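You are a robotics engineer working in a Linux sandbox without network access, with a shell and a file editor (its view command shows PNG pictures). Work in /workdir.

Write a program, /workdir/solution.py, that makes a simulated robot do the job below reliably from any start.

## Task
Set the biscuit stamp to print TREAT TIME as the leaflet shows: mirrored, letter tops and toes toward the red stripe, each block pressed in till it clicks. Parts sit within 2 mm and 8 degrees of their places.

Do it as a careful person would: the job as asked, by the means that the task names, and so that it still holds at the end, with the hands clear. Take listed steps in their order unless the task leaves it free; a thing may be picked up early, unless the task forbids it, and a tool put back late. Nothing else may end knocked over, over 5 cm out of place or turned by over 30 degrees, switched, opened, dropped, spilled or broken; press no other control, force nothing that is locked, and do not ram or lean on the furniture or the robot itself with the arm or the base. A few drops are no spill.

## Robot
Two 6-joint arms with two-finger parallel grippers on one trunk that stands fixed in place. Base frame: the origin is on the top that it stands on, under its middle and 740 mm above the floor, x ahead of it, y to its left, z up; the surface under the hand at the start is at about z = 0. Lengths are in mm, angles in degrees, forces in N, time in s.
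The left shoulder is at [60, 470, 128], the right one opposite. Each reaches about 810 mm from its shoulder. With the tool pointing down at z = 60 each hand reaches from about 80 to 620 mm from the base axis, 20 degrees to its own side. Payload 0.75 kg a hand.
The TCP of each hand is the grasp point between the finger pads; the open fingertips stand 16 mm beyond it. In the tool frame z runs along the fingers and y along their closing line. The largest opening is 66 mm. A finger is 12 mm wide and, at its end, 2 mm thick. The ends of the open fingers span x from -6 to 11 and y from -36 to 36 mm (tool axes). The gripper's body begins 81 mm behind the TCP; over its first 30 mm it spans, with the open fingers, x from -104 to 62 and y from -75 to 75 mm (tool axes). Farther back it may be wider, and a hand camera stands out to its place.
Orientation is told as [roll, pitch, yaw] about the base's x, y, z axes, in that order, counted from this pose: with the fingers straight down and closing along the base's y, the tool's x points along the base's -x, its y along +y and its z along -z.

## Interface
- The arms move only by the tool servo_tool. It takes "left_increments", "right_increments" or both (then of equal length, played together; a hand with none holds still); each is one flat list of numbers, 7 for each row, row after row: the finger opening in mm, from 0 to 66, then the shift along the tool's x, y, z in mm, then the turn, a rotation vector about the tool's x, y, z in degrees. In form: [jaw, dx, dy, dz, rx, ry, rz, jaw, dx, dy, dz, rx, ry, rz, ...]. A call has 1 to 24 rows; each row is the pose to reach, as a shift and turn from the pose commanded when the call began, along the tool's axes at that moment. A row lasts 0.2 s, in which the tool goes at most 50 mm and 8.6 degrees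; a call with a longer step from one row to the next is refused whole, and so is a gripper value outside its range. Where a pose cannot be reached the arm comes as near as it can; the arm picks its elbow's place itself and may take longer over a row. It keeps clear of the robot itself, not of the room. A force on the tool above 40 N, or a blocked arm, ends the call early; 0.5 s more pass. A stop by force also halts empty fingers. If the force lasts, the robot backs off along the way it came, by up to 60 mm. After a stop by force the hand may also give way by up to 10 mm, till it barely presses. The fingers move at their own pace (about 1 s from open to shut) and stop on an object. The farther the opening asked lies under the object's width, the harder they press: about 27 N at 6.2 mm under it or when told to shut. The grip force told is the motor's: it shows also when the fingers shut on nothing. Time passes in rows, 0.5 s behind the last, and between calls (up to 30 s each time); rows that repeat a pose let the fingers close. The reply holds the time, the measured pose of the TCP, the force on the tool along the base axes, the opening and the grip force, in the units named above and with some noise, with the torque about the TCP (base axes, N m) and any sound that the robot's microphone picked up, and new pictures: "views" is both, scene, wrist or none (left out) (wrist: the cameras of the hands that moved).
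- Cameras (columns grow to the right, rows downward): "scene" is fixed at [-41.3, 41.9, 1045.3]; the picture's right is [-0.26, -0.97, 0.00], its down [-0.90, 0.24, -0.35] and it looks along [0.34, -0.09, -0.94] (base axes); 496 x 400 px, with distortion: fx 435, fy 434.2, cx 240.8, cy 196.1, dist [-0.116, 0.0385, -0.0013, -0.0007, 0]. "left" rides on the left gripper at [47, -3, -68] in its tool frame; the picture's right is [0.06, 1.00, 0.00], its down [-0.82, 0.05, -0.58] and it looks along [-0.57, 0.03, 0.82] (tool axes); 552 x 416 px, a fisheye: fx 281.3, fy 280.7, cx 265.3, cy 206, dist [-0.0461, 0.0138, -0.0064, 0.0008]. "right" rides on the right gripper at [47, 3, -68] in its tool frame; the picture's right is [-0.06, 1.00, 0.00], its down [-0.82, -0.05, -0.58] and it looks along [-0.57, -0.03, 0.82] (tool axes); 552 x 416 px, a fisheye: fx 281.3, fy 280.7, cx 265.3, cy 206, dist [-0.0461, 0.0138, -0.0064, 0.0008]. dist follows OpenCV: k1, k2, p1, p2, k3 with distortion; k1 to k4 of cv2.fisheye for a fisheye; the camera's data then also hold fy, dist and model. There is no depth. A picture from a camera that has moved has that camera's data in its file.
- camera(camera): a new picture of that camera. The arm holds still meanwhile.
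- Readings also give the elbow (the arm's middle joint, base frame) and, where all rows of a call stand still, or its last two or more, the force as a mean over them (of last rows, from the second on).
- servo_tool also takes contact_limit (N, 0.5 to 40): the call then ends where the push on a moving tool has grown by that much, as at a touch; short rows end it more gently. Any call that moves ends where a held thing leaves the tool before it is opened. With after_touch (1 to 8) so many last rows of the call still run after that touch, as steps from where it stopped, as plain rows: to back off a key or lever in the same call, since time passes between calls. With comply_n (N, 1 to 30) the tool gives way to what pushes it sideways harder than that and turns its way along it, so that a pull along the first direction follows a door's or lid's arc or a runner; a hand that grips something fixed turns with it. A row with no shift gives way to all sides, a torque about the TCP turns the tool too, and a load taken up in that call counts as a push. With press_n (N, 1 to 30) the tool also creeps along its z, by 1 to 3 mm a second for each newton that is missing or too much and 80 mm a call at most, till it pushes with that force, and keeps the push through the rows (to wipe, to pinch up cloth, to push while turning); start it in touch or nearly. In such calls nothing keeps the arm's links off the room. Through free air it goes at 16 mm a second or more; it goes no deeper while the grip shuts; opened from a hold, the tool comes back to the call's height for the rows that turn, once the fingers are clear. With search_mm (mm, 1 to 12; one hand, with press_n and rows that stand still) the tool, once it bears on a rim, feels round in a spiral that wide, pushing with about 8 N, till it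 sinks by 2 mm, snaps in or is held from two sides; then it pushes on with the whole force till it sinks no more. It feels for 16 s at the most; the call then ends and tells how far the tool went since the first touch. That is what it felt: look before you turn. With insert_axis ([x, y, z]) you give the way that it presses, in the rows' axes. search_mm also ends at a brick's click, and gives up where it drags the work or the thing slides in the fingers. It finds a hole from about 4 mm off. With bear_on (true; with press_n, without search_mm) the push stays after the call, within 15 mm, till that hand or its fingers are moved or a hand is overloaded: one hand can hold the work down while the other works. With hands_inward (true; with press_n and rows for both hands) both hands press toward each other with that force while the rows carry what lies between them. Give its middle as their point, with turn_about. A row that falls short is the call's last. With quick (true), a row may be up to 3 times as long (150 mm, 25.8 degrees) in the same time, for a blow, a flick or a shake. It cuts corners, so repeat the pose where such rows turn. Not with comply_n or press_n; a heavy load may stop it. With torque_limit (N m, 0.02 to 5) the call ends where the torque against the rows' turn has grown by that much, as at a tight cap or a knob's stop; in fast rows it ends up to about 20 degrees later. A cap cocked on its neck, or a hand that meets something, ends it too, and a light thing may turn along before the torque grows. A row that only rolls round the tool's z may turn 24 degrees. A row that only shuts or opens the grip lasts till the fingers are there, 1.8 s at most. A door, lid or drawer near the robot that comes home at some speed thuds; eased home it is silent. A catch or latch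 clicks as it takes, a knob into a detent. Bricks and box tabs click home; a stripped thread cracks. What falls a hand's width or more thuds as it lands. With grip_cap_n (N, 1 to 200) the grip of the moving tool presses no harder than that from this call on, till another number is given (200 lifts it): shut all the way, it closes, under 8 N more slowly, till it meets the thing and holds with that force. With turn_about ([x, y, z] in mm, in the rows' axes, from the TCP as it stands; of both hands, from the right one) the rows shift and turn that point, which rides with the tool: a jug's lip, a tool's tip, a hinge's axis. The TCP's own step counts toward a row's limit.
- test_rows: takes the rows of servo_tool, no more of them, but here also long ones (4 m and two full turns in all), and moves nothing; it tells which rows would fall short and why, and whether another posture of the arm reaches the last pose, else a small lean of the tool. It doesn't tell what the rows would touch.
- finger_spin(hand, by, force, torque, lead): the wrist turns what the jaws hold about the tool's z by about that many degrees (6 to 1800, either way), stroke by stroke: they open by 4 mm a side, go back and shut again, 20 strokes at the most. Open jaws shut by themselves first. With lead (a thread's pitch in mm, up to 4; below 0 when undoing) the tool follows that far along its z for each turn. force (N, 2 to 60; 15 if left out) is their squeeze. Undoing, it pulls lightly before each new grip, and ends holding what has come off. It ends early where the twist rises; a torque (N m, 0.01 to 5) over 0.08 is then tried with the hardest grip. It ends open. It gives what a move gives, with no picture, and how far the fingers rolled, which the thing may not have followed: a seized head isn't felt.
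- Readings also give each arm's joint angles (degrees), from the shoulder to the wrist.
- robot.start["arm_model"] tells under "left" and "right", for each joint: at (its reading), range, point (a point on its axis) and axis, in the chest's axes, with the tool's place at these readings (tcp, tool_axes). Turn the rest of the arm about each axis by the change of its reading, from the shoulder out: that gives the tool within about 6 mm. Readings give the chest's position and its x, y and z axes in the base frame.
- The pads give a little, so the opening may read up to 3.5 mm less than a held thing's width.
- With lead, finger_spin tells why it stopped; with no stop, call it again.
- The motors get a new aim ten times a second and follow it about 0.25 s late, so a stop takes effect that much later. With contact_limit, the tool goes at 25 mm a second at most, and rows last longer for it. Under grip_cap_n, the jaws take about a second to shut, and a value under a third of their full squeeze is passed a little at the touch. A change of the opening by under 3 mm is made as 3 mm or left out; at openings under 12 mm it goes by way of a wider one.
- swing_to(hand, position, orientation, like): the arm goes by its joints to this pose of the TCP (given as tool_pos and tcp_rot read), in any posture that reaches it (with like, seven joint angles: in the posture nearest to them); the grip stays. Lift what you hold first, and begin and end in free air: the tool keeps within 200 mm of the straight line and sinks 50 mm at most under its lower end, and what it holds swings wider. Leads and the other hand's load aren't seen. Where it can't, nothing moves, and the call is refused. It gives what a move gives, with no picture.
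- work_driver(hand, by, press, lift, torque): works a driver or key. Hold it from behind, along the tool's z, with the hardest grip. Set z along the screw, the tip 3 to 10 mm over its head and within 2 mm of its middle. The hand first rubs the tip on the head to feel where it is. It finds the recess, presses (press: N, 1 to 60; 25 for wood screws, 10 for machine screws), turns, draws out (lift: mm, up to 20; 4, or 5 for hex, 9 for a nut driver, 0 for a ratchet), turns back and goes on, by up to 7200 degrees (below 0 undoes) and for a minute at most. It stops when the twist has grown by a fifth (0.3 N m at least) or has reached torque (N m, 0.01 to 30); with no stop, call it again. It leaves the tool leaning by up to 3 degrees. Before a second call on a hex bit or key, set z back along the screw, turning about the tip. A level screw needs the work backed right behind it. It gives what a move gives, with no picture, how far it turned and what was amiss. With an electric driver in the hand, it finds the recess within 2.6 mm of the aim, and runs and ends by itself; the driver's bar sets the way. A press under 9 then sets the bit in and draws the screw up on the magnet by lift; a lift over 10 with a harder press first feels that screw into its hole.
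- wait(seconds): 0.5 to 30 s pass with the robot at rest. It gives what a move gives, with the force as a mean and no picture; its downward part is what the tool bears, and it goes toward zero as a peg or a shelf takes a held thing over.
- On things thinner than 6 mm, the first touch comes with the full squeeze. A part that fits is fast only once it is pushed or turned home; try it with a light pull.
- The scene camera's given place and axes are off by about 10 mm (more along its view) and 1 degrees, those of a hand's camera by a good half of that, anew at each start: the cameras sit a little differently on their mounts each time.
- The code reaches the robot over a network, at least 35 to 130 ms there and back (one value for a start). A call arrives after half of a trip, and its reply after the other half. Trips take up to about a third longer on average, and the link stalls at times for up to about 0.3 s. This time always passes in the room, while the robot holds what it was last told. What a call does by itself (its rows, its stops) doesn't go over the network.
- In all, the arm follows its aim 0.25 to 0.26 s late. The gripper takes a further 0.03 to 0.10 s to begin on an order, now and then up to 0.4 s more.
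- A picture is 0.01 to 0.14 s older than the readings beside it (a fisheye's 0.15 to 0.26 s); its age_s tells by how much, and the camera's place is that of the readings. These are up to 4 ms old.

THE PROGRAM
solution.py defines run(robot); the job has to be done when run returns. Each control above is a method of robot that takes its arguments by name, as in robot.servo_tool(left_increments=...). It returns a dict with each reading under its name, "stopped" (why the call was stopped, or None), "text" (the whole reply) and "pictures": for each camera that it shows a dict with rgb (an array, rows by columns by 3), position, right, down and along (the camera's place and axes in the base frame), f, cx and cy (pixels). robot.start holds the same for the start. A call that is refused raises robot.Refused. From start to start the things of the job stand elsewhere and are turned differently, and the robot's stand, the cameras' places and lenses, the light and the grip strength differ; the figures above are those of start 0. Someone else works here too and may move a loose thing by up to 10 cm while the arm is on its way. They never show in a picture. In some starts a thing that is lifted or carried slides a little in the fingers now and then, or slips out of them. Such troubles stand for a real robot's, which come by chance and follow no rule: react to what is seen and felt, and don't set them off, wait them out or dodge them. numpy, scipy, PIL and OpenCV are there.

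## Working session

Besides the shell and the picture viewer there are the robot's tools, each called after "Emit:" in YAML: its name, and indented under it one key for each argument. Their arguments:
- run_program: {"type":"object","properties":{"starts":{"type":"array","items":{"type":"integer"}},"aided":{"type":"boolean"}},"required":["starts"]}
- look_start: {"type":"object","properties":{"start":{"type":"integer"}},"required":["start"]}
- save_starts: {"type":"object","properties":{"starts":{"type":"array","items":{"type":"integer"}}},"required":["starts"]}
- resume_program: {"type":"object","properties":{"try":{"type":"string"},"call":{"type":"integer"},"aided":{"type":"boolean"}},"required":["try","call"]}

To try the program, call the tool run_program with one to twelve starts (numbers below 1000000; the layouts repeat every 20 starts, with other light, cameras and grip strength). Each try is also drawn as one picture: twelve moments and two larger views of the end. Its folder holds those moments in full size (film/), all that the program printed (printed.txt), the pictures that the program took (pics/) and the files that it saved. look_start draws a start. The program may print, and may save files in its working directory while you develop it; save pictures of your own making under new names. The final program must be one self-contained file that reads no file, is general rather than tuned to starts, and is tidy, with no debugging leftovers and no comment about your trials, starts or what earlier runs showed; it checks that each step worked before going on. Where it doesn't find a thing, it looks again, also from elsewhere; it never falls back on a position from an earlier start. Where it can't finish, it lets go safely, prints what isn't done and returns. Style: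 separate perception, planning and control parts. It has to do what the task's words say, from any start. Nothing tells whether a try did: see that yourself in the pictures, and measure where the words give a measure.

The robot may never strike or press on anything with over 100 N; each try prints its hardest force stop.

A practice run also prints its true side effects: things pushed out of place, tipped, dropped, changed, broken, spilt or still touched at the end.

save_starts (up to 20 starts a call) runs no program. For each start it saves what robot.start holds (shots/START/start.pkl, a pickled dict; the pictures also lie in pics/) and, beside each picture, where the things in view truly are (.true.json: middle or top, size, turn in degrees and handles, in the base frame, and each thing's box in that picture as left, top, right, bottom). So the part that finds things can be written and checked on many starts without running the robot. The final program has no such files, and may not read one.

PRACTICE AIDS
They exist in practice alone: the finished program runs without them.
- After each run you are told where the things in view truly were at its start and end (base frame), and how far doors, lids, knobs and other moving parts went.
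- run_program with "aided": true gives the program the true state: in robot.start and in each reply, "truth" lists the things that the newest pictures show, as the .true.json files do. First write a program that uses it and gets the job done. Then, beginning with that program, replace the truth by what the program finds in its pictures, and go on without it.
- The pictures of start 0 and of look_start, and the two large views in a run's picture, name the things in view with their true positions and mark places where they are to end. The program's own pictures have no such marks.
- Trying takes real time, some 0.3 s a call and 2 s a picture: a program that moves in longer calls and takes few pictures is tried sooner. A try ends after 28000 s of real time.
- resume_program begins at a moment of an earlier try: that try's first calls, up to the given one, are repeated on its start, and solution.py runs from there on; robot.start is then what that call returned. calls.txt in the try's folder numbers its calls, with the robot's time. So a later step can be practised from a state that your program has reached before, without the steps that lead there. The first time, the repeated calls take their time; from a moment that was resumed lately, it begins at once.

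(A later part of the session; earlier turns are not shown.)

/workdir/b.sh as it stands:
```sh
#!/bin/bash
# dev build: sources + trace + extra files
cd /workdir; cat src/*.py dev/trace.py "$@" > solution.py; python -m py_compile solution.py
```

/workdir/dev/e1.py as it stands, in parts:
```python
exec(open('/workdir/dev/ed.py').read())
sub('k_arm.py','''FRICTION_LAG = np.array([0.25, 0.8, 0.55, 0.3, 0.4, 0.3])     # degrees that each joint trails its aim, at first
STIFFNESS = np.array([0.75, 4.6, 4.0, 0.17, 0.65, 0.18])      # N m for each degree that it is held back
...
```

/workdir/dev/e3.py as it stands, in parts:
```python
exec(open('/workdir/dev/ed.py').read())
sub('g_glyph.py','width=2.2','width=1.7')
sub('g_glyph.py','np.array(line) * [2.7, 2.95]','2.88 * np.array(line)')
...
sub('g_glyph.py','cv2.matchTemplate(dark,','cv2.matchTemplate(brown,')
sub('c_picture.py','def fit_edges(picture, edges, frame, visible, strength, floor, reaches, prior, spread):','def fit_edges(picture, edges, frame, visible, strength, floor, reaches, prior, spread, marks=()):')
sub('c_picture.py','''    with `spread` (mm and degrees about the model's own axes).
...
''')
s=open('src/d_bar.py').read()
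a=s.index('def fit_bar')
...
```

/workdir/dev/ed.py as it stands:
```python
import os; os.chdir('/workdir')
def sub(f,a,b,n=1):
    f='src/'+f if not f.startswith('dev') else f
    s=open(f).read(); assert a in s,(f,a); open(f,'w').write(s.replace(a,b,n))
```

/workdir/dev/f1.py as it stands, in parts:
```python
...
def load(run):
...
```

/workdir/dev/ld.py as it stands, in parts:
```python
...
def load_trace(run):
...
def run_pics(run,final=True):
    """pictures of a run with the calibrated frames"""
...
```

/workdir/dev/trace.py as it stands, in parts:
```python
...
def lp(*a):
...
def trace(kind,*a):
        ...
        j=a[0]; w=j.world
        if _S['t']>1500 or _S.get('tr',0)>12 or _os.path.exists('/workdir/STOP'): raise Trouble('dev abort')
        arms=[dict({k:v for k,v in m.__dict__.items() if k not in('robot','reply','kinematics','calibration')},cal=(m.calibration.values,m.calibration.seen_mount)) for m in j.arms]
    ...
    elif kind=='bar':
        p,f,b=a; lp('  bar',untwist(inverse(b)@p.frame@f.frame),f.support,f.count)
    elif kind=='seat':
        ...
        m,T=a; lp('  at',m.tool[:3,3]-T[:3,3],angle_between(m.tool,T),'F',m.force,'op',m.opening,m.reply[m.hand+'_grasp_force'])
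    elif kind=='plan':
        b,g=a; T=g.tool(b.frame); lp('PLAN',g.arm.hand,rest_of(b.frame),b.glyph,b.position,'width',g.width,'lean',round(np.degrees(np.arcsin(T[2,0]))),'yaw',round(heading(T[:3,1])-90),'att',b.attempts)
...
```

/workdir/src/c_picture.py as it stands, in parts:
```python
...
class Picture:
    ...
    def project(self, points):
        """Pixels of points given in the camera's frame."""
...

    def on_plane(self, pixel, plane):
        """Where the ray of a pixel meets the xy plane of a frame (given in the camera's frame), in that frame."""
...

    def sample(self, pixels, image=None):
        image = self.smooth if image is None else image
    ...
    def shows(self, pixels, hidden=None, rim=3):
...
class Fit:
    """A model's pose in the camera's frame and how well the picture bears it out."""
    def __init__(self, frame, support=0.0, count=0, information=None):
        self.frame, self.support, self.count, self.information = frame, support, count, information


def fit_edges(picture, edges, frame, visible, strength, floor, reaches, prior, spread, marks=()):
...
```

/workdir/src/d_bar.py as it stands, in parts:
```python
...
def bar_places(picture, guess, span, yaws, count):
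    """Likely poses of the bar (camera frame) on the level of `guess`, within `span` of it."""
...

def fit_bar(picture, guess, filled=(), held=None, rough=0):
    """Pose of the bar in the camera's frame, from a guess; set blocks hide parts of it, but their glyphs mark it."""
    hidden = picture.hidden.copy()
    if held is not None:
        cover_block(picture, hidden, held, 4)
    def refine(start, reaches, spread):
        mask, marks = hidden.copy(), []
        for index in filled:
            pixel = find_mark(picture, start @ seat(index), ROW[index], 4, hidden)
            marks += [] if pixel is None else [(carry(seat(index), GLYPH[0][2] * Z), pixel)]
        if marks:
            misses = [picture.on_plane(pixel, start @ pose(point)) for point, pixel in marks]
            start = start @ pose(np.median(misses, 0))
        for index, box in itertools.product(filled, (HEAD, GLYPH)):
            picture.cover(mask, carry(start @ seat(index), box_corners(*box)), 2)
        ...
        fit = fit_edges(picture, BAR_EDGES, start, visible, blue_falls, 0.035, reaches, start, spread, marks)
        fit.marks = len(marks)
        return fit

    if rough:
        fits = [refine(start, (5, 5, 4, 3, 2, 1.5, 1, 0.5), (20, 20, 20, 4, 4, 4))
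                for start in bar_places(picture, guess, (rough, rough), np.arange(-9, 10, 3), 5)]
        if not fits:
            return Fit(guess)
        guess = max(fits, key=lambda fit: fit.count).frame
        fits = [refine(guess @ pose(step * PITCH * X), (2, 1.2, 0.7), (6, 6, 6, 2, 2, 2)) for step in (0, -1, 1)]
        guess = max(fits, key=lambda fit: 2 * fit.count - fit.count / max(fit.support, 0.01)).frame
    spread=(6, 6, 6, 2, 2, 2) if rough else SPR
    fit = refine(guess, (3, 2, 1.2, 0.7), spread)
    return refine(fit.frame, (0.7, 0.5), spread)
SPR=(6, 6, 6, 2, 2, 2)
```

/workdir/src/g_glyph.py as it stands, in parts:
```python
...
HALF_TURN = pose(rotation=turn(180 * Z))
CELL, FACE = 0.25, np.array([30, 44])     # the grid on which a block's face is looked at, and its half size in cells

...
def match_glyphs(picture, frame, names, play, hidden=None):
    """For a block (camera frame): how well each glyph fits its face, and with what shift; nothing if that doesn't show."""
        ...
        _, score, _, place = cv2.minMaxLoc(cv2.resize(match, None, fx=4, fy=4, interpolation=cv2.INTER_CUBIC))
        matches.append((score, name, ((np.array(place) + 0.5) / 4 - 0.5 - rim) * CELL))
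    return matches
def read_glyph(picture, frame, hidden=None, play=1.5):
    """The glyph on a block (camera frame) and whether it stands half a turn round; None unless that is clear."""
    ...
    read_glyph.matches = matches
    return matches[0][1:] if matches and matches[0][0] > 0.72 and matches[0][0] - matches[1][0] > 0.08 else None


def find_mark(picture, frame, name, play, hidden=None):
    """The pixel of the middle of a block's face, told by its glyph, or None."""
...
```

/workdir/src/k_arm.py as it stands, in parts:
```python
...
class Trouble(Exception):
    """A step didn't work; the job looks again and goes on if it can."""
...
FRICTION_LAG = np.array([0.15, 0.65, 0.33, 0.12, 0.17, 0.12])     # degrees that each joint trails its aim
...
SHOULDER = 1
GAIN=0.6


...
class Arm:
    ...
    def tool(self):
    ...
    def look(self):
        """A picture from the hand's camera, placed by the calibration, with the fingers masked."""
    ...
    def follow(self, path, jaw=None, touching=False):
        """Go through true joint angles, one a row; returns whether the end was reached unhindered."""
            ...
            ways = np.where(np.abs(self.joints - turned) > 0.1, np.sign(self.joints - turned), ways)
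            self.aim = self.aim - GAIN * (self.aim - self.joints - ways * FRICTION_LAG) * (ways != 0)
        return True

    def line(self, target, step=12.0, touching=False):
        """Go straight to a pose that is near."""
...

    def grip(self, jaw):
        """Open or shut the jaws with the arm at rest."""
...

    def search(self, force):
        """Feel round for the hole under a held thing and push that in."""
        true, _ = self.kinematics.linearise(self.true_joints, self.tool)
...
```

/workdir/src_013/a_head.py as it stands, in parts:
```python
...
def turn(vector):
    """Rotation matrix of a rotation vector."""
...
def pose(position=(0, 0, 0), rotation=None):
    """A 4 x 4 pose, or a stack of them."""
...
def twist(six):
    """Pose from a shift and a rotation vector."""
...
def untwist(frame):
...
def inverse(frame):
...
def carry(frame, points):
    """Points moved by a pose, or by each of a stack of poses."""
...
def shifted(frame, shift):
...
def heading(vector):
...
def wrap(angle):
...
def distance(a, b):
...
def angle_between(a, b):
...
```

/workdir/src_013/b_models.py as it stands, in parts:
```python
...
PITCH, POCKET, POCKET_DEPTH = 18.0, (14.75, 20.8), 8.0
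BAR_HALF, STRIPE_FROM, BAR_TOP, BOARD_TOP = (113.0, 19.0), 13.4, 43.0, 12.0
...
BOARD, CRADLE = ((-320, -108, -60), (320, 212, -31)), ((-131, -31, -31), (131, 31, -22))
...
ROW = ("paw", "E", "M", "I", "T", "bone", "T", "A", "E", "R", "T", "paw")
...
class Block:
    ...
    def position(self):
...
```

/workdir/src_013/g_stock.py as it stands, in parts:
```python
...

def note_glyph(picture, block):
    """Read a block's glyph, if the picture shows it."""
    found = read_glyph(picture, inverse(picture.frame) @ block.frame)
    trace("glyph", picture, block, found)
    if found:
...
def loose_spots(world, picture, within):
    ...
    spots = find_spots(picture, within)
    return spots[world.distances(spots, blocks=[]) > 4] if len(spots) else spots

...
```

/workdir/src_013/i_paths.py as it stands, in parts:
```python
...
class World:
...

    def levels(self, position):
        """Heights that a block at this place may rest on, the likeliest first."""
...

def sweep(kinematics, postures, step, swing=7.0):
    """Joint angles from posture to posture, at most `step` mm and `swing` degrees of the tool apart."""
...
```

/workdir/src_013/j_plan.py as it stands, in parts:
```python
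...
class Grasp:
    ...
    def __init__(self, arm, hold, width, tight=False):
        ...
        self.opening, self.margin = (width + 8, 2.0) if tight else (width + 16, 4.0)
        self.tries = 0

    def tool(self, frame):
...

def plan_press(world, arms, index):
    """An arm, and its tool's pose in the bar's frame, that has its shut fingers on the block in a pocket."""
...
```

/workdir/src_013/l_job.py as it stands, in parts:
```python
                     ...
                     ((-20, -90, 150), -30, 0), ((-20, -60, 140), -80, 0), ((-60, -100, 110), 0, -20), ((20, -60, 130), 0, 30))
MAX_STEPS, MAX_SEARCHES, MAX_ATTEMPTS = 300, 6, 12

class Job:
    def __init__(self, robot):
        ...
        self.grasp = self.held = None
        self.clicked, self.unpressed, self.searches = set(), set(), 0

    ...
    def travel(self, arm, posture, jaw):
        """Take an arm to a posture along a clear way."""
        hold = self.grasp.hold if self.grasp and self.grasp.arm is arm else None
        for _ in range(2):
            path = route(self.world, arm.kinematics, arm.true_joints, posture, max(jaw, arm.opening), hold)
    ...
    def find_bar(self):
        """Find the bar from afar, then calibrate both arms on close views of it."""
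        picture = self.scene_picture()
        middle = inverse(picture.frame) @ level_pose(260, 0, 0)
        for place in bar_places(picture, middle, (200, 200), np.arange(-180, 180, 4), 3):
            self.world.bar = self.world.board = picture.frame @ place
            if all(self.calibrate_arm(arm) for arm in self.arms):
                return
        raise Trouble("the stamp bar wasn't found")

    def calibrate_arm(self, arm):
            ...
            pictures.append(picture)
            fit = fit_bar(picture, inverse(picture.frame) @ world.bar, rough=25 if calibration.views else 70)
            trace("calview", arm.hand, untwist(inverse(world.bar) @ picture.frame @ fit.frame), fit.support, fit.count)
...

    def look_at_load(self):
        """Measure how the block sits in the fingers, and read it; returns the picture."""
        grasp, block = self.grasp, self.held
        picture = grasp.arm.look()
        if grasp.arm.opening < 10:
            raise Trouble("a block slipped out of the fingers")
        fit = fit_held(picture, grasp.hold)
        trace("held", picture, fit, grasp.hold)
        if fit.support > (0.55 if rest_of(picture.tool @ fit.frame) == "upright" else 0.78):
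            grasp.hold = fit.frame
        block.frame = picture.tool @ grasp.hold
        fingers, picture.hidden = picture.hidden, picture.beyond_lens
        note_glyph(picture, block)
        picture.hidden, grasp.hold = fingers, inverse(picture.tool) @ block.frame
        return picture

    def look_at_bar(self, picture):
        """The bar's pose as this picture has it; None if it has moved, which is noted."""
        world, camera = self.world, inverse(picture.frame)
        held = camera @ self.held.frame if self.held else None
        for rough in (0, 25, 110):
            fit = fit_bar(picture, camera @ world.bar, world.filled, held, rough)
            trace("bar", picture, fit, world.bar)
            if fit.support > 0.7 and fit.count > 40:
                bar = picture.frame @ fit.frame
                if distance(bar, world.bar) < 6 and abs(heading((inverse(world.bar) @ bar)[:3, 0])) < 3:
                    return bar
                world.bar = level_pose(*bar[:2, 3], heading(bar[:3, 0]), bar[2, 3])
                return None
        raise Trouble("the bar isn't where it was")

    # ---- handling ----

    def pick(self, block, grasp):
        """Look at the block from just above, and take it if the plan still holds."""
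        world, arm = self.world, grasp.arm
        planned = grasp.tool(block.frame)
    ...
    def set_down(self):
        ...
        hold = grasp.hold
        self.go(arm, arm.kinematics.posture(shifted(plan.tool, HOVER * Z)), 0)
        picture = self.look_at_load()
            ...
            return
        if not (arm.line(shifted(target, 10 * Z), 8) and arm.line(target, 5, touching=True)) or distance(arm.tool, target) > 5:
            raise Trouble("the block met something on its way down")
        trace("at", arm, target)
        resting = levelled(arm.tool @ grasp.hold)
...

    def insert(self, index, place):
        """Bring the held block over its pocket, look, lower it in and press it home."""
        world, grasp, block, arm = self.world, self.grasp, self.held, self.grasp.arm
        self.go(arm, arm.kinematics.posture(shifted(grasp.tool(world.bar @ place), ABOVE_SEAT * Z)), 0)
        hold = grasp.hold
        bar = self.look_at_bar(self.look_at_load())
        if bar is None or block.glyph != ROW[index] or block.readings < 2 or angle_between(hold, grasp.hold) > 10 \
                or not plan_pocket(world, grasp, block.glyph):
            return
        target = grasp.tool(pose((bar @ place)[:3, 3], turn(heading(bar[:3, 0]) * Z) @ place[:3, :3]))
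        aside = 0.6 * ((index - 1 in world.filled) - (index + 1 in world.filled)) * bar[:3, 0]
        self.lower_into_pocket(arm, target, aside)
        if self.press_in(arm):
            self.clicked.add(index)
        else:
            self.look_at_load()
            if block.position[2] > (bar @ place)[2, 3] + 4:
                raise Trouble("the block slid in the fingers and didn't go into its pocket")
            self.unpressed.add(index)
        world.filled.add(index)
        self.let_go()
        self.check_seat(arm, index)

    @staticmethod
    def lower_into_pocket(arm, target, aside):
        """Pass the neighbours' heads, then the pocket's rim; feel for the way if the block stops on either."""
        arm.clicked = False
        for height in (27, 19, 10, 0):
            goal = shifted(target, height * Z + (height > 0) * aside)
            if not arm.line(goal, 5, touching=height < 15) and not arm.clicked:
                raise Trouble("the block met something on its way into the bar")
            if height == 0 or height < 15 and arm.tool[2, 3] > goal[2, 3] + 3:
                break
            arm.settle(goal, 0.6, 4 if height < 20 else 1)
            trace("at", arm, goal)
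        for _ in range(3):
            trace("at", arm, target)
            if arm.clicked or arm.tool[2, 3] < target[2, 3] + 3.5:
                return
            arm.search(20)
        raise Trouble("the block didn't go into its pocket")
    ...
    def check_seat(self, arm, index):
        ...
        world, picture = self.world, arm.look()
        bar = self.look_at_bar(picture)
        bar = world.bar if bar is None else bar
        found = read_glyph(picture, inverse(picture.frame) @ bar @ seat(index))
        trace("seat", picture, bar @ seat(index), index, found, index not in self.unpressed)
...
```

```bash
cd /workdir && python - <<'E'
exec(open('/workdir/dev/common.py').read())
A=[];B=[]
for s in range(20):
    T=json.load(open(glob.glob(f'shots/{s}/pics/*scene.true.json')[0]))
    T=T if isinstance(T,list) else T.get('things',T)
    if s==0: print(T[0])
    bar=[t for t in T if 'bar' in t['name']]
    bl=np.array([t['middle'] for t in T if 'block' in t['name']])
    if bar: A.append(bl-bar[0]['middle']); B.append(bl); print(s,bar[0]['middle'],len(bl),bl.min(0),bl.max(0))
A=np.vstack(A);B=np.vstack(B); print(A.min(0),A.max(0)); print(np.sort(np.hypot(B[:,0],B[:,1]))[:8])
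E
```

```text
{'name': 'type block', 'centre': [446.0, -52.0, 21.0], 'size': [17.0, 24.0, 25.0], 'yaw': -149.0, 'tilt': 90, 'foot_top_z': [12.0, 29.0], 'box': [218, 147, 229, 159]}Traceback (most recent call last):
  File "<stdin>", line 8, in <module>
KeyError: 'middle'
```

```bash
cd /workdir && python - <<'E'
exec(open('/workdir/dev/common.py').read())
A=[];B=[]
for s in range(20):
    T=json.load(open(glob.glob(f'shots/{s}/pics/*scene.true.json')[0]))
    T=T if isinstance(T,list) else T.get('things',T)
    bar=[t for t in T if 'bar' in t['name']]
    bl=np.array([t['centre'] for t in T if 'block' in t['name']])
    if bar: A.append(bl-bar[0]['centre']); B.append(bl); print(s,bar[0]['centre'],len(bl),bl.min(0),bl.max(0))
A=np.vstack(A);B=np.vstack(B); print(A.min(0),A.max(0)); print(np.sort(np.hypot(B[:,0],B[:,1]))[:8])
E
```

```text
0 [283.0, -20.0, 28.0] 12 [ 150. -329.   12.] [446. 254.  21.]
1 [233.0, -70.0, 28.0] 12 [ 142. -345.   21.] [403. 162.  21.]
2 [233.0, 30.0, 28.0] 12 [  84. -282.    9.] [401. 229.  21.]
3 [283.0, -20.0, 28.0] 12 [ 153. -326.   12.] [454. 197.  21.]
4 [233.0, -70.0, 28.0] 12 [ 106. -373.   13.] [419. 137.  21.]
5 [233.0, 30.0, 28.0] 12 [ 134. -256.   21.] [406. 172.  21.]
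6 [183.0, 30.0, 28.0] 12 [  81. -281.   21.] [364. 343.  21.]
7 [233.0, -70.0, 28.0] 12 [ 144. -383.   21.] [406. 230.  21.]
8 [183.0, 30.0, 28.0] 12 [  80. -282.   21.] [335. 255.  21.]
9 [233.0, -70.0, 28.0] 12 [ 151. -407.   12.] [402. 172.  21.]
10 [283.0, 30.0, 28.0] 12 [ 209. -288.   21.] [442. 284.  21.]
11 [233.0, 30.0, 28.0] 12 [ 103. -259.   12.] [400. 218.  21.]
12 [233.0, 30.0, 28.0] 12 [ 125. -287.   21.] [413. 239.  21.]
13 [233.0, -70.0, 28.0] 12 [ 102. -369.    9.] [418. 173.  21.]
14 [283.0, -20.0, 28.0] 12 [ 191. -318.   21.] [422. 247.  21.]
15 [183.0, -20.0, 28.0] 12 [  76. -325.   21.] [334. 170.  21.]
16 [233.0, -70.0, 28.0] 12 [ 158. -386.   21.] [408. 160.  21.]
17 [233.0, 30.0, 28.0] 12 [ 142. -225.   21.] [406. 269.  21.]
18 [183.0, -20.0, 28.0] 12 [  91. -308.   21.] [330. 172.  21.]
19 [233.0, 30.0, 28.0] 12 [ 107. -258.   13.] [406. 139.  21.]
[-149. -337.  -19.] [186. 313.  -7.]
[ 91.55 119.62 126.89 132.02 137.06 139.2  140.06 143.01]
```

```bash
cd /workdir && cat > dev/e4.py <<'E'
exec(open('/workdir/dev/ed.py').read())
def cut(f,a,b,new):
    s=open('src/'+f).read(); i=s.index(a); j=s.index(b,i) if b else len(s); open('src/'+f,'w').write(s[:i]+new+s[j:])
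# ---- arm
sub('k_arm.py','GAIN=0.6\n','')
sub('k_arm.py','''            self.aim = self.aim - GAIN * (self.aim - self.joints - ways * FRICTION_LAG) * (ways != 0)
''','''            drift = (self.aim - self.joints - ways * FRICTION_LAG) * (ways != 0)
            self.aim = self.aim - drift * (0.9 if len(path) > 3 else 0.55)
''')
cut('k_arm.py','    def line(','    def grip','''    def _posture(self, target):
        """The joint angles for a pose that is near."""
        goal = self.kinematics.posture(target)
        goal[5] = self.joints[5] + wrap(goal[5] - self.joints[5])
        if self.kinematics.room(goal) < -3:
            raise Trouble(f"the {self.hand} arm can't reach there")
        return goal + np.linalg.solve(*self.kinematics.linearise(goal, target))

    def line(self, target, step=12.0, touching=False):
        """Go straight to a pose that is near."""
        return self.follow(sweep(self.kinematics, [self.true_joints, self._posture(target)], step)[1:], touching=touching)

    def settle(self, target, within, tries):
        """Close in on a pose that is near.  A joint moves by jerks, so as few of them are used as will do."""
        weights = 1 / np.array([0.7 * within, 0.7 * within, 1.0, 0.8, 0.8, 0.8])
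        for _ in range(tries):
            jacobian, gap = self.kinematics.linearise(self.true_joints, target)
            if np.linalg.norm(gap[:2]) < within and abs(gap[2]) < 1.5 and np.abs(gap[3:]).max() < 1.2:
                return
            slope, miss = jacobian * weights[:, None], gap * weights
            steps = [np.linalg.lstsq(slope * used, miss, rcond=None)[0] * used for used in itertools.product((0, 1), repeat=6)]
            step = min(steps, key=lambda step: ((miss - slope @ step) ** 2).sum() + ((0.06 * slope[:, step != 0]) ** 2).sum())
            if not self.follow([self.true_joints + step]):
                return

    def dip(self, through, above, below):
        """Go down through a pose by the shoulder alone: the other joints keep still, and so the way is true."""
        posture = self._posture(through)
        per_mm = np.eye(6)[SHOULDER] / self.kinematics.linearise(posture, through)[0][2, SHOULDER]
        start = self.kinematics.forward(posture + above * per_mm)
        if not self.line(start, 5):
            return False
        self.settle(start, 0.5, 4)
        trace("at", self, start)
        depth = self.tool[2, 3] - through[2, 3] + below
        return self.follow(self.true_joints - np.linspace(0, depth, 4)[1:, None] * per_mm, touching=True)

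''')
cut('k_arm.py','\n    def search',None,'')
# ---- bar
sub('d_bar.py','''        mask, marks = hidden.copy(), []
        for index in filled:
            pixel = find_mark(picture, start @ seat(index), ROW[index], 4, hidden)
            marks += [] if pixel is None else [(carry(seat(index), GLYPH[0][2] * Z), pixel)]
        if marks:
            misses = [picture.on_plane(pixel, start @ pose(point)) for point, pixel in marks]
            start = start @ pose(np.median(misses, 0))
''','''        mask, marks, shifts, missing = hidden.copy(), [], [], 0
        for index in filled:
            for score, _, shift in match_glyphs(picture, start @ seat(index), [ROW[index]], 4, hidden):
                missing += score < GOOD_MATCH
                if score >= GOOD_MATCH:
                    point = carry(seat(index), GLYPH[0][2] * Z)
                    marks.append((point, picture.project(carry(start, point + shift))))
                    shifts.append(shift)
        if marks:
            start = start @ pose(np.median(shifts, 0))
''')
sub('d_bar.py','''        fit.marks = len(marks)
''','''        fit.rating = fit.count * (2 - 1 / max(fit.support, 0.01)) + 12 * (len(marks) - missing)
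        fit.marks = len(marks),missing
''')
cut('d_bar.py','    if rough:\n',None,'''    if rough:
        fits = [refine(start, (5, 5, 4, 3, 2, 1.5, 1, 0.5), (20, 20, 20, 4, 4, 4) if free else spread)
                for start in bar_places(picture, guess, (rough, rough), np.arange(-9, 10, 3), 5)]
        if not fits:
            return Fit(guess)
        guess = max(fits, key=lambda fit: fit.count).frame
        fits = [refine(guess @ pose(step * PITCH * X), (2, 1.2, 0.7), spread) for step in (0, -1, 1)]
        guess = max(fits, key=lambda fit: fit.rating).frame
    return refine(refine(guess, (3, 2, 1.2, 0.7), spread).frame, (0.7, 0.5), spread)


''')
sub('d_bar.py','''def fit_bar(picture, guess, filled=(), held=None, rough=0):
    """Pose of the bar in the camera's frame, from a guess; set blocks hide parts of it, but their glyphs mark it."""
    hidden = picture.hidden.copy()
''','''def fit_bar(picture, guess, filled=(), held=None, rough=0, free=False):
    """Pose of the bar in the camera's frame, from a guess; set blocks hide parts of it, but their glyphs mark it.

    The guess may be off by `rough`; its height and tilt are trusted unless the fit is `free`.
    """
    hidden, spread = picture.hidden.copy(), (6, 6, 6, 2, 2, 2) if free else (3, 3, 0.4, 0.2, 0.2, 1)
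''')
cut('c_picture.py','    def on_plane','    def sample','')
sub('c_picture.py','''self.count, self.information = frame, support, count, information
''','''self.count, self.information = frame, support, count, information
        self.rating = -1.0
''')
sub('g_glyph.py',"CELL, FACE =","GOOD_MATCH = 0.75\nCELL, FACE =")
sub('g_glyph.py',"((np.array(place) + 0.5) / 4 - 0.5 - rim) * CELL))","np.r_[((np.array(place) + 0.5) / 4 - 0.5 - rim) * CELL, 0]))")
sub('g_glyph.py',"matches[0][0] > 0.72 and matches[0][0] - matches[1][0] > 0.08","matches[0][0] > GOOD_MATCH and matches[0][0] - matches[1][0] > 0.06")
cut('g_glyph.py','def find_mark',None,'''def find_mark(picture, frame, name, hidden=None):
    """The pixel of the middle of a block's face (camera frame), told by its glyph, or None."""
    for score, _, shift in match_glyphs(picture, frame, [name], 2.5, hidden):
        if score > GOOD_MATCH:
            return picture.project(carry(frame, shift + GLYPH[0][2] * Z))
    return None


''')
sub('g_stock.py','''def note_glyph(picture, block):''','''def note_glyph(picture, block, hidden=None):''')
sub('g_stock.py','''inverse(picture.frame) @ block.frame)
    trace("glyph"''','''inverse(picture.frame) @ block.frame, hidden)
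    trace("glyph"''')
sub('g_stock.py','''    return spots[world.distances(spots, blocks=[]) > 4] if len(spots) else spots''','''    return [spot for spot in spots if world.in_work_area(spot) and world.distances(spot, blocks=[]) > 4]''')
cut('i_paths.py','    def levels','def sweep','''    def inside_board(self, position):
        """How far a place lies within the board's edges."""
        local = carry(inverse(self.board), position)
        return min(*(local - BOARD[0])[:2], *(BOARD[1] - local)[:2])

    def in_work_area(self, position):
        return position[0] > 20 and self.inside_board(position) > -150

    def levels(self, position):
        """Heights that a block at this place may rest on, the likeliest first."""
        inside = self.inside_board(position)
        return [BOARD_TOP] if inside > 25 else [0.0] if inside < -25 else [BOARD_TOP, 0.0][::1 if inside > 0 else -1]


''')
sub('j_plan.py','''        self.tries = 0
''','''        self.tries, self.mark = 0, None
''')
sub('j_plan.py','''def plan_press(''','''class PocketSearch:
    """Where to aim a block: each time that it stops on an edge, the pocket is less likely to lie there."""

    OFFSETS = np.stack(np.meshgrid(*[np.arange(-3.6, 3.7, 0.15)] * 2, [0]), -1)[:, :, 0]

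    def __init__(self, target):
        self.target = target
        squares = (self.OFFSETS ** 2).sum(-1)
        self.chance = np.exp(-squares / (2 * 0.5 ** 2)) + 0.04 * np.exp(-squares / (2 * 1.4 ** 2))

    def best(self):
        chance = cv2.GaussianBlur(self.chance, (0, 0), 4)
        return self.target @ pose(self.OFFSETS.reshape(-1, 3)[chance.argmax()])

    def missed(self, tool, play):
        """Note a stop with the tool at this pose; `play` is the room along and across the bar."""
        offset = (inverse(self.target) @ tool)[:2, 3]
        self.chance *= 1 - 0.8 * np.exp(-(((self.OFFSETS[..., :2] - offset) / play) ** 4).sum(-1))


def plan_press(''')
# ---- job
sub('l_job.py','MAX_STEPS, MAX_SEARCHES, MAX_ATTEMPTS = 300, 6, 12','MAX_STEPS, MAX_SEARCHES, MAX_ATTEMPTS, MAX_DIPS = 300, 6, 12, 10')
sub('l_job.py','''        """Take an arm to a posture along a clear way."""
        hold = self.grasp.hold if self.grasp and self.grasp.arm is arm else None
''','''        """Take an arm to a posture along a clear way; its jaws stay shut on a block."""
        hold, jaw = (self.grasp.hold, 0) if self.grasp and self.grasp.arm is arm else (None, jaw)
''')
sub('l_job.py','''        picture = self.scene_picture()
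        middle = inverse(picture.frame) @ level_pose(260, 0, 0)
        for place in bar_places(picture, middle, (200, 200), np.arange(-180, 180, 4), 3):
            self.world.bar = self.world.board = picture.frame @ place
            if all(self.calibrate_arm(arm) for arm in self.arms):
                return
        raise Trouble("the stamp bar wasn't found")
''','''        for place in self.places_from_afar():
            self.world.bar = self.world.board = place
            if all(self.calibrate_arm(arm) for arm in self.arms):
                return
        raise Trouble("the stamp bar wasn't found")

    def places_from_afar(self):
        """Likely poses of the bar in a new picture of the scene camera."""
        picture = self.scene_picture()
        middle = inverse(picture.frame) @ level_pose(260, 0, 0)
        for place in bar_places(picture, middle, (200, 200), np.arange(-180, 180, 4), 3):
            yield picture.frame @ place

    def find_bar_again(self):
        """Look at the whole bar from above: where it was, else where the scene camera has it."""
        world = self.world
        for place in itertools.chain([world.bar], self.places_from_afar()):
            for arm, posture in itertools.islice(viewpoints(world, self.arms, place[:3, 3], 80), 1):
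                self.go(arm, posture)
                picture = arm.look()
                fit = fit_bar(picture, inverse(picture.frame) @ place, world.filled, self.load_in(picture, arm), 60)
                trace("bar", picture, fit, world.bar)
                if fit.support > 0.65 and fit.rating > 70:
                    bar = picture.frame @ fit.frame
                    world.bar = level_pose(*bar[:2, 3], heading(bar[:3, 0]))
                    return
        raise Trouble("the stamp bar wasn't found again")

    def load_in(self, picture, arm):
        """The pose, in the camera's frame, of the block that this arm holds, if any."""
        return inverse(picture.frame) @ picture.tool @ self.grasp.hold if self.grasp and self.grasp.arm is arm else None
''')
sub('l_job.py','rough=25 if calibration.views else 70)','rough=25 if calibration.views else 70, free=True)')
cut('l_job.py','    def look_at_load','    # ---- handling','''    def look_at_load(self):
        """Measure how the block sits in the fingers, unless its glyph shows that it hasn't moved; returns the picture."""
        grasp, block = self.grasp, self.held
        picture = grasp.arm.look()
        if grasp.arm.opening < 10:
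            raise Trouble("a block slipped out of the fingers")

        def mark():
            return block.glyph and find_mark(picture, self.load_in(picture, grasp.arm), block.glyph, picture.beyond_lens)

        now = mark()
        trace("mark", now, grasp.mark)
        if now is None or grasp.mark is None or np.linalg.norm(now - grasp.mark) > 1.0:
            fit = fit_held(picture, grasp.hold)
            trace("held", picture, fit, grasp.hold)
            if fit.support > (0.55 if rest_of(picture.tool @ fit.frame) == "upright" else 0.78):
                grasp.hold = fit.frame
        block.frame = picture.tool @ grasp.hold
        note_glyph(picture, block, picture.beyond_lens)
        grasp.hold = inverse(picture.tool) @ block.frame
        grasp.mark = mark()
        return picture

    def look_at_bar(self, arm, picture):
        """The bar's pose as a close picture has it; None if it doesn't show where it was."""
        world = self.world
        fit = fit_bar(picture, inverse(picture.frame) @ world.bar, world.filled, self.load_in(picture, arm))
        trace("bar", picture, fit, world.bar)
        bar = picture.frame @ fit.frame
        change = untwist(inverse(world.bar) @ bar) * [1, 1, 0, 0, 0, 1]
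        if fit.support < 0.6 or fit.rating < 20 or np.linalg.norm(change[:2]) > 5 or abs(change[5]) > 2:
            return None
        world.bar = world.bar @ twist(0.4 * change)
        return bar

''')
sub('l_job.py','''distance(arm.tool, target) > 5:
            raise Trouble("the block met''','''distance(arm.tool, target) > 5:
            world.blocks.append(Block(plan.frame))
            raise Trouble("the block met''')
cut('l_job.py','    def insert(','    @staticmethod\n    def press_in','''    def insert(self, index, place):
        """Bring the held block over its pocket, look, lower it in and press it home."""
        world, grasp, block, arm = self.world, self.grasp, self.held, self.grasp.arm
        self.go(arm, arm.kinematics.posture(shifted(grasp.tool(world.bar @ place), ABOVE_SEAT * Z)))
        hold = grasp.hold
        bar = self.look_at_bar(arm, self.look_at_load())
        if bar is None and not self.bar_checked:
            self.find_bar_again()
            self.bar_checked = True
            return
        bar, self.bar_checked = world.bar if bar is None else bar, False
        if block.glyph != ROW[index] or block.readings < 2 or angle_between(hold, grasp.hold) > 10 \\
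                or not plan_pocket(world, grasp, block.glyph):
            return
        target = grasp.tool(pose((bar @ place)[:3, 3], turn(heading(bar[:3, 0]) * Z) @ place[:3, :3]))
        self.lower_into_pocket(arm, target, [side * bar[:3, 0] for side in (-1, 1) if index + side in world.filled])
        if self.press_in(arm):
            self.clicked.add(index)
        else:
            self.look_at_load()
            if block.position[2] > (bar @ place)[2, 3] + 4:
                raise Trouble("the block slid in the fingers and didn't go into its pocket")
            self.unpressed.add(index)
        world.filled.add(index)
        self.let_go()
        self.check_seat(arm, index)

    @staticmethod
    def lower_into_pocket(arm, target, neighbours):
        """Pass the neighbours' heads, then the pocket's rim; a block that stops on either is lifted and aimed anew."""
        search, arm.clicked = PocketSearch(target), False
        arm.settle(shifted(target, 27 * Z), 1.0, 3)
        past_heads = not neighbours
        for _ in range(MAX_DIPS):
            if past_heads:
                free = arm.dip(shifted(search.best(), 7 * Z), 3, 8)
            else:
                free = arm.dip(shifted(search.best(), 15 * Z - 0.8 * sum(neighbours)), 3.5, 5.5)
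            trace("dip", arm, target)
            height = arm.tool[2, 3] - target[2, 3]
            if arm.clicked or free and height < 3.3:
                return
            if not free:
                break
            if past_heads or height > 12.3:
                search.missed(arm.tool, (1.2, 9.0) if height > 12.3 else (0.8, 0.8))
            past_heads = height <= 12.3
        raise Trouble("the block didn't go into its pocket")

''')
sub('l_job.py','''        bar = self.look_at_bar(picture)
        bar = world.bar if bar is None else bar
        found = read_glyph(picture, inverse(picture.frame) @ bar @ seat(index))''','''        bar = self.look_at_bar(arm, picture)
        bar = world.bar if bar is None else bar
        found = read_glyph(picture, inverse(picture.frame) @ bar @ seat(index), play=2.0)''')
sub('l_job.py','self.clicked, self.unpressed, self.searches = set(), set(), 0','self.clicked, self.unpressed = set(), set()\n        self.searches, self.bar_checked = 0, False')
sub('l_job.py','shifted(plan.tool, HOVER * Z)), 0)','shifted(plan.tool, HOVER * Z)))')
sub('dev/trace.py',"f.support,f.count)","f.support,f.count,'marks',getattr(f,'marks',0),'rating',round(f.rating))")
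sub('dev/trace.py',"    elif kind=='plan':","""    elif kind=='dip':
        m,T=a; lp('  dip',(inverse(T)@m.tool)[:3,3]*[1,1,-1],'F',m.force,'clicked',m.clicked)
    elif kind=='mark':
        if a[0] is not None and a[1] is not None: lp('  mark',a[0]-a[1])
    elif kind=='plan':""")
sub('dev/trace.py',"_S['t']>1500","_S['t']>2200")
E
python dev/e4.py && ./b.sh && cat > dev/b4.py <<'E'
exec(open('dev/ld.py').read())
for run in('013_start0','013_start1'):
  S=[o for k,o in load_trace(run) if k=='state']
  for p in run_pics(run):
    t=p.call['reply']['t']; s=[x for x in S if x['t']<t-0.01]
    if not s: continue
    w=s[-1]['world']; bar=S[0]['world']['bar']; c=carry(inverse(p.frame),bar[:3,3])
    if len(w['filled'])<3 or not 130<np.linalg.norm(c)<330 or not p.shows(p.project(c)) or p.opening<60: continue
    out=f"{run} {t} n{len(w['filled'])} d{np.linalg.norm(c):.0f} "
    for off in([0,0,0,0,0,0],[25,-30,0,0,0,5]):
        f=fit_bar(p,inverse(p.frame)@bar@twist(np.array(off,float)),w['filled'],None,60)
        out+=f" | {untwist(inverse(bar)@p.frame@f.frame)[[0,1,2,5]]} s{f.support:.2f} c{f.count} {getattr(f,'marks',0)} r{f.rating:.0f}"
    print(out)
E
python dev/b4.py
```

```text
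013_start0 526.3 n4 d167  | [ 0.51  0.57 -0.13  0.2 ] s0.99 c156 (1, 0) r167 | [ 0.51  0.59 -0.14  0.18] s0.99 c157 (1, 0) r168
013_start0 763.3 n7 d137  | [-0.17 -5.45 -0.23 -7.33] s0.25 c13 (2, 1) r-15 | [-17.8  -75.5   -0.    -0.06] s0.79 c61 (0, 3) r9
013_start0 984.4 n10 d296  | [-8.26 -1.97  0.02  0.97] s0.72 c73 (0, 10) r-76 | [ 0.83 -0.79 -0.33  0.19] s0.71 c72 (8, 2) r114
013_start0 1001.5 n10 d313  | [ 0.88 -0.84 -0.26  0.17] s0.60 c41 (7, 0) r98 | [ 0.87 -0.9  -0.24  0.13] s0.60 c41 (7, 0) r98
013_start0 1004.2 n10 d325  | [ 0.01 -0.75 -0.05  0.23] s0.38 c11 (10, 0) r113 | [-0.02 -0.71 -0.    0.21] s0.38 c11 (10, 0) r113
013_start0 1019.0 n10 d270  | [-39.15  37.71   0.12  -0.3 ] s0.61 c17 (0, 0) r6 | [-32.14 -69.95   0.1    1.81] s0.08 c6 (0, 7) r-145
013_start0 1067.0 n10 d318  | [ 0.31 -0.86  0.06  0.24] s0.64 c62 (10, 0) r147 | [ 0.47 -0.78 -0.15  0.22] s0.67 c65 (10, 0) r153
013_start0 1069.4 n10 d313  | [-5.58 -0.47  0.    0.28] s0.92 c72 (0, 6) r-6 | [-5.59 -0.43  0.01  0.31] s0.92 c72 (0, 6) r-6
013_start0 1081.9 n10 d284  | [-7.66 -0.67  0.14  0.17] s0.82 c82 (0, 5) r4 | [-7.68 -0.73  0.23  0.21] s0.84 c84 (0, 5) r8
013_start0 1084.8 n10 d290  | [-4.5  -0.63  0.25  0.25] s0.95 c21 (0, 5) r-40 | [-4.49 -0.63  0.25  0.24] s0.95 c21 (0, 5) r-40
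013_start0 1152.1 n10 d308  | [ 0.29 -0.69  0.24  0.24] s0.73 c60 (9, 0) r146 | [ 0.33 -0.66  0.17  0.24] s0.73 c60 (9, 0) r146
013_start0 1155.1 n10 d276  | [ 0.62 -0.69 -0.32  0.22] s1.00 c20 (6, 0) r92 | [ 0.62 -0.69 -0.31  0.22] s1.00 c20 (6, 0) r92
013_start0 1169.4 n10 d286  | [ 0.89 -0.94 -0.16  0.26] s0.85 c71 (5, 0) r118 | [ 0.89 -0.96 -0.17  0.26] s0.87 c72 (5, 0) r121
013_start1 952.5 n5 d246  | [ 0.62  0.23  0.33 -0.42] s0.99 c157 (0, 0) r155 | [ 0.62  0.24  0.34 -0.41] s0.99 c157 (0, 0) r155
013_start1 978.2 n5 d255  | [ 0.61  0.4   0.35 -0.24] s1.00 c160 (0, 0) r160 | [ 0.59  0.38  0.36 -0.25] s1.00 c160 (0, 0) r160
013_start1 981.9 n5 d213  | [ 1.3   0.18  0.38 -0.19] s1.00 c107 (0, 0) r107 | [ 1.33  0.17  0.36 -0.17] s1.00 c106 (0, 0) r106
013_start1 1024.5 n5 d247  | [ 0.55 -0.07  0.33 -0.25] s1.00 c171 (0, 0) r171 | [ 0.45 -0.08  0.39 -0.24] s1.00 c171 (0, 0) r171
013_start1 1028.2 n5 d200  | [ 0.86  0.24  0.21 -0.36] s1.00 c131 (1, 0) r143 | [ 0.83  0.21  0.2  -0.37] s1.00 c130 (1, 0) r142
013_start1 1040.6 n5 d243  | [ 0.16  0.35  0.56 -0.53] s0.99 c99 (0, 0) r98 | [-0.01  0.55  0.65 -0.44] s1.00 c100 (0, 0) r100
```

```bash
cd /workdir && cat > dev/e5.py <<'E'
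exec(open('/workdir/dev/ed.py').read())
sub('d_bar.py','''        fits = [refine(guess @ pose(step * PITCH * X), (2, 1.2, 0.7), spread) for step in (0, -1, 1)]
''','''        along = np.linspace(-PITCH, PITCH, 7 if filled else 3)
        fits = [refine(guess @ pose(shift * X), (2, 1.2, 0.7), spread) for shift in along]
''')
sub('l_job.py','if fit.support > 0.65 and fit.rating > 70:','if fit.rating > 80:')
sub('l_job.py','if fit.support < 0.6 or fit.rating < 20 or','if fit.rating < 25 or')
E
python dev/e5.py; python dev/b4.py | head -13; ./b.sh; rm -f STOP
```

```text
013_start0 526.3 n4 d167  | [ 0.51  0.57 -0.13  0.2 ] s0.99 c156 (1, 0) r167 | [ 0.51  0.59 -0.14  0.18] s0.99 c157 (1, 0) r168
013_start0 763.3 n7 d137  | [-0.17 -5.45 -0.23 -7.33] s0.25 c13 (2, 1) r-15 | [-23.8  -75.49  -0.    -0.07] s0.83 c63 (0, 3) r14
013_start0 984.4 n10 d296  | [ 0.84 -0.81 -0.31  0.2 ] s0.71 c72 (8, 2) r114 | [ 0.83 -0.79 -0.33  0.19] s0.71 c72 (8, 2) r114
013_start0 1001.5 n10 d313  | [ 0.88 -0.84 -0.26  0.17] s0.60 c41 (7, 0) r98 | [ 0.87 -0.9  -0.24  0.13] s0.60 c41 (7, 0) r98
013_start0 1004.2 n10 d325  | [-0.03 -0.71  0.03  0.2 ] s0.38 c11 (10, 0) r113 | [-0.05 -0.68  0.05  0.21] s0.38 c11 (10, 0) r113
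013_start0 1019.0 n10 d270  | [-39.15  37.71   0.12  -0.3 ] s0.61 c17 (0, 0) r6 | [-26.13 -70.17   0.12   2.1 ] s0.09 c7 (0, 6) r-136
013_start0 1067.0 n10 d318  | [ 0.31 -0.86  0.06  0.24] s0.64 c62 (10, 0) r147 | [ 0.53 -0.74 -0.22  0.22] s0.67 c65 (10, 0) r153
013_start0 1069.4 n10 d313  | [ 0.9  -0.63 -0.14  0.25] s0.69 c51 (6, 0) r100 | [ 0.91 -0.62 -0.15  0.24] s0.69 c51 (6, 0) r100
013_start0 1081.9 n10 d284  | [ 1.15 -0.74  0.02  0.14] s0.86 c87 (6, 0) r145 | [ 1.16 -0.74  0.05  0.15] s0.89 c91 (6, 0) r152
013_start0 1084.8 n10 d290  | [ 1.16 -0.91  0.07  0.39] s1.00 c22 (5, 0) r82 | [ 1.16 -0.92  0.06  0.4 ] s1.00 c22 (5, 0) r82
013_start0 1152.1 n10 d308  | [ 0.29 -0.69  0.24  0.24] s0.73 c60 (9, 0) r146 | [ 0.33 -0.66  0.17  0.24] s0.73 c60 (9, 0) r146
013_start0 1155.1 n10 d276  | [ 0.62 -0.69 -0.32  0.22] s1.00 c20 (6, 0) r92 | [ 0.62 -0.69 -0.31  0.22] s1.00 c20 (6, 0) r92
013_start0 1169.4 n10 d286  | [ 0.89 -0.94 -0.16  0.26] s0.85 c71 (5, 0) r118 | [ 0.89 -0.96 -0.17  0.26] s0.87 c72 (5, 0) r121
```

Emit:
run_program:
  starts: [0,1,2,4]

```text
start 0: the program ran to its end; ended at 1102 s after 674 calls; force stops 0; side effects: none; picture: runs/017_start0/film.png
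truly, at the start (base frame, mm): type block middle [446.0, -52.0, 21.0], turned -149.0 degrees; type block middle [403.0, 10.0, 21.0], turned 113.0 degrees; type block middle [394.0, -268.0, 21.0], turned 1.0 degrees; type block middle [367.0, 103.0, 21.0], turned 33.0 degrees; type block middle [180.0, 254.0, 21.0], turned 111.0 degrees; type block middle [200.0, -301.0, 21.0], turned -86.0 degrees; type block middle [201.0, -91.0, 21.0], turned -170.0 degrees; type block middle [150.0, -158.0, 12.0], turned -176.0 degrees; type block middle [330.0, -329.0, 21.0], turned -27.0 degrees; type block middle [418.0, 92.0, 21.0], turned 159.0 degrees; type block middle [434.0, -153.0, 21.0], turned 45.0 degrees; type block middle [344.0, -29.0, 21.0], turned 177.0 degrees; stamp bar middle [283.0, -20.0, 28.0], turned -90.0 degrees; stamp parts board middle [335.0, -20.0, 10.0], turned -90.0 degrees; stamp leaflet middle [625.0, -243.0, 133.0], turned -88.0 degrees; carton leaflet middle [681.0, 310.0, 133.0], turned 90.0 degrees
truly, at the end (base frame, mm): type block middle [282.0, 79.0, 49.0], turned -90.0 degrees; type block middle [282.0, 61.0, 49.0], turned -90.0 degrees; type block middle [282.0, 43.0, 49.0], turned -90.0 degrees; type block middle [282.0, 25.0, 49.0], turned 90.0 degrees; type block middle [180.0, 254.0, 21.0], turned 111.0 degrees; type block middle [200.0, -301.0, 21.0], turned -86.0 degrees; type block middle [282.0, 7.0, 49.0], turned -90.0 degrees; type block middle [282.0, -47.0, 49.0], turned -90.0 degrees; type block middle [282.0, -65.0, 49.0], turned -90.0 degrees; type block middle [282.0, -83.0, 49.0], turned -90.0 degrees; type block middle [434.0, -153.0, 21.0], turned 45.0 degrees; type block middle [282.0, -119.0, 49.0], turned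 -90.0 degrees
Not done: the right block hasn't clicked into pocket 6 (bone), 7 (T), 11 (T).

start 1: the program ran to its end; ended at 1256 s after 771 calls; force stops 0; side effects: none; picture: runs/017_start1/film.png
truly, at the start (base frame, mm): type block middle [289.0, -164.0, 21.0], turned -3.0 degrees; type block middle [403.0, 106.0, 21.0], turned -140.0 degrees; type block middle [255.0, -345.0, 21.0], turned 55.0 degrees; type block middle [403.0, -47.0, 21.0], turned 96.0 degrees; type block middle [143.0, 162.0, 21.0], turned 50.0 degrees; type block middle [204.0, -238.0, 21.0], turned 41.0 degrees; type block middle [154.0, -10.0, 21.0], turned 49.0 degrees; type block middle [142.0, -241.0, 21.0], turned -134.0 degrees; type block middle [295.0, -332.0, 21.0], turned -4.0 degrees; type block middle [288.0, -89.0, 21.0], turned 19.0 degrees; type block middle [396.0, 11.0, 21.0], turned -25.0 degrees; type block middle [375.0, -92.0, 21.0], turned 153.0 degrees; stamp bar middle [233.0, -70.0, 28.0], turned -90.0 degrees; stamp parts board middle [285.0, -70.0, 10.0], turned -90.0 degrees; stamp leaflet middle [568.0, -187.0, 133.0], turned -90.0 degrees
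truly, at the end (base frame, mm): type block middle [232.0, -169.0, 49.0], turned -90.0 degrees; type block middle [232.0, 11.0, 49.0], turned -90.0 degrees; type block middle [232.0, -7.0, 49.0], turned -90.0 degrees; type block middle [232.0, -25.0, 49.0], turned 90.0 degrees; type block middle [232.0, -151.0, 49.0], turned -91.0 degrees; type block middle [232.0, -61.0, 49.0], turned 90.0 degrees; type block middle [232.0, -79.0, 49.0], turned -90.0 degrees; type block middle [232.0, -97.0, 49.0], turned -90.0 degrees; type block middle [232.0, -115.0, 49.0], turned -91.0 degrees; type block middle [232.0, -133.0, 49.0], turned -90.0 degrees; type block middle [232.0, -43.0, 49.0], turned -91.0 degrees; type block middle [232.0, 29.0, 49.0], turned -90.0 degrees; stamp bar middle [232.0, -70.0, 28.0], turned -90.0 degrees
The stamp is set.

start 2: the program ran to its end; ended at 1216 s after 754 calls; force stops 0; side effects: none; picture: runs/017_start2/film.png
truly, at the start (base frame, mm): type block middle [401.0, -26.0, 21.0], turned 106.0 degrees; type block middle [259.0, 229.0, 21.0], turned -92.0 degrees; type block middle [230.0, -282.0, 21.0], turned -41.0 degrees; type block middle [338.0, 74.0, 21.0], turned -164.0 degrees; type block middle [164.0, 174.0, 21.0], turned 138.0 degrees; type block middle [84.0, -111.0, 9.0], turned -23.0 degrees; type block middle [140.0, -4.0, 21.0], turned -86.0 degrees; type block middle [182.0, -127.0, 21.0], turned 111.0 degrees; type block middle [358.0, -227.0, 21.0], turned 100.0 degrees; type block middle [298.0, 52.0, 21.0], turned 175.0 degrees; type block middle [321.0, -62.0, 21.0], turned 40.0 degrees; type block middle [399.0, 205.0, 21.0], turned 90.0 degrees; stamp bar middle [233.0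, 30.0, 28.0], turned -90.0 degrees; stamp parts board middle [285.0, 30.0, 10.0], turned -90.0 degrees; stamp leaflet middle [611.0, -86.0, 133.0], turned -96.0 degrees; carton leaflet middle [631.0, 360.0, 133.0], turned 90.0 degrees
truly, at the end (base frame, mm): type block middle [232.0, -69.0, 49.0], turned -90.0 degrees; type block middle [232.0, 111.0, 49.0], turned -90.0 degrees; type block middle [232.0, 93.0, 49.0], turned -90.0 degrees; type block middle [232.0, 75.0, 49.0], turned -90.0 degrees; type block middle [232.0, 21.0, 49.0], turned -91.0 degrees; type block middle [232.0, 39.0, 49.0], turned -90.0 degrees; type block middle [232.0, -51.0, 49.0], turned -90.0 degrees; type block middle [232.0, 3.0, 49.0], turned -89.0 degrees; type block middle [232.0, -15.0, 49.0], turned -90.0 degrees; type block middle [232.0, -33.0, 49.0], turned -90.0 degrees; type block middle [232.0, 57.0, 49.0], turned -90.0 degrees; type block middle [232.0, 129.0, 49.0], turned -90.0 degrees; carton leaflet middle [631.0, 360.0, 133.0], turned 90.0 degrees
Trying again: the block didn't go into its pocket.
The stamp is set.

start 4: the program ran to its end; ended at 1271 s after 782 calls; force stops 0; side effects: none; picture: runs/017_start4/film.png
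truly, at the start (base frame, mm): type block middle [419.0, -80.0, 21.0], turned -44.0 degrees; type block middle [337.0, 137.0, 21.0], turned -35.0 degrees; type block middle [238.0, -373.0, 21.0], turned 174.0 degrees; type block middle [280.0, 89.0, 21.0], turned -160.0 degrees; type block middle [160.0, -168.0, 21.0], turned 26.0 degrees; type block middle [176.0, -372.0, 21.0], turned -54.0 degrees; type block middle [176.0, 33.0, 21.0], turned -113.0 degrees; type block middle [106.0, -287.0, 13.0], turned 160.0 degrees; type block middle [411.0, -310.0, 21.0], turned -14.0 degrees; type block middle [342.0, -96.0, 21.0], turned 95.0 degrees; type block middle [356.0, 29.0, 21.0], turned -140.0 degrees; type block middle [411.0, -124.0, 21.0], turned 76.0 degrees; stamp leaflet middle [572.0, -182.0, 133.0], turned -94.0 degrees; stamp parts board middle [285.0, -70.0, 10.0], turned -90.0 degrees; stamp bar middle [233.0, -70.0, 28.0], turned -90.0 degrees; carton leaflet middle [631.0, 260.0, 133.0], turned 90.0 degrees
truly, at the end (base frame, mm): type block middle [232.0, -168.0, 49.0], turned -90.0 degrees; type block middle [232.0, 12.0, 49.0], turned -90.0 degrees; type block middle [232.0, -6.0, 49.0], turned -90.0 degrees; type block middle [232.0, -24.0, 49.0], turned -90.0 degrees; type block middle [232.0, -78.0, 49.0], turned -90.0 degrees; type block middle [232.0, -60.0, 49.0], turned 90.0 degrees; type block middle [232.0, -150.0, 49.0], turned -90.0 degrees; type block middle [232.0, -96.0, 49.0], turned -90.0 degrees; type block middle [232.0, -114.0, 49.0], turned -90.0 degrees; type block middle [232.0, -132.0, 49.0], turned -90.0 degrees; type block middle [232.0, -42.0, 49.0], turned -90.0 degrees; type block middle [232.0, 30.0, 49.0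], turned -90.0 degrees; stamp bar middle [232.0, -69.0, 28.0], turned -90.0 degrees
Trying again: the left arm was stopped on its way.
The stamp is set.
```

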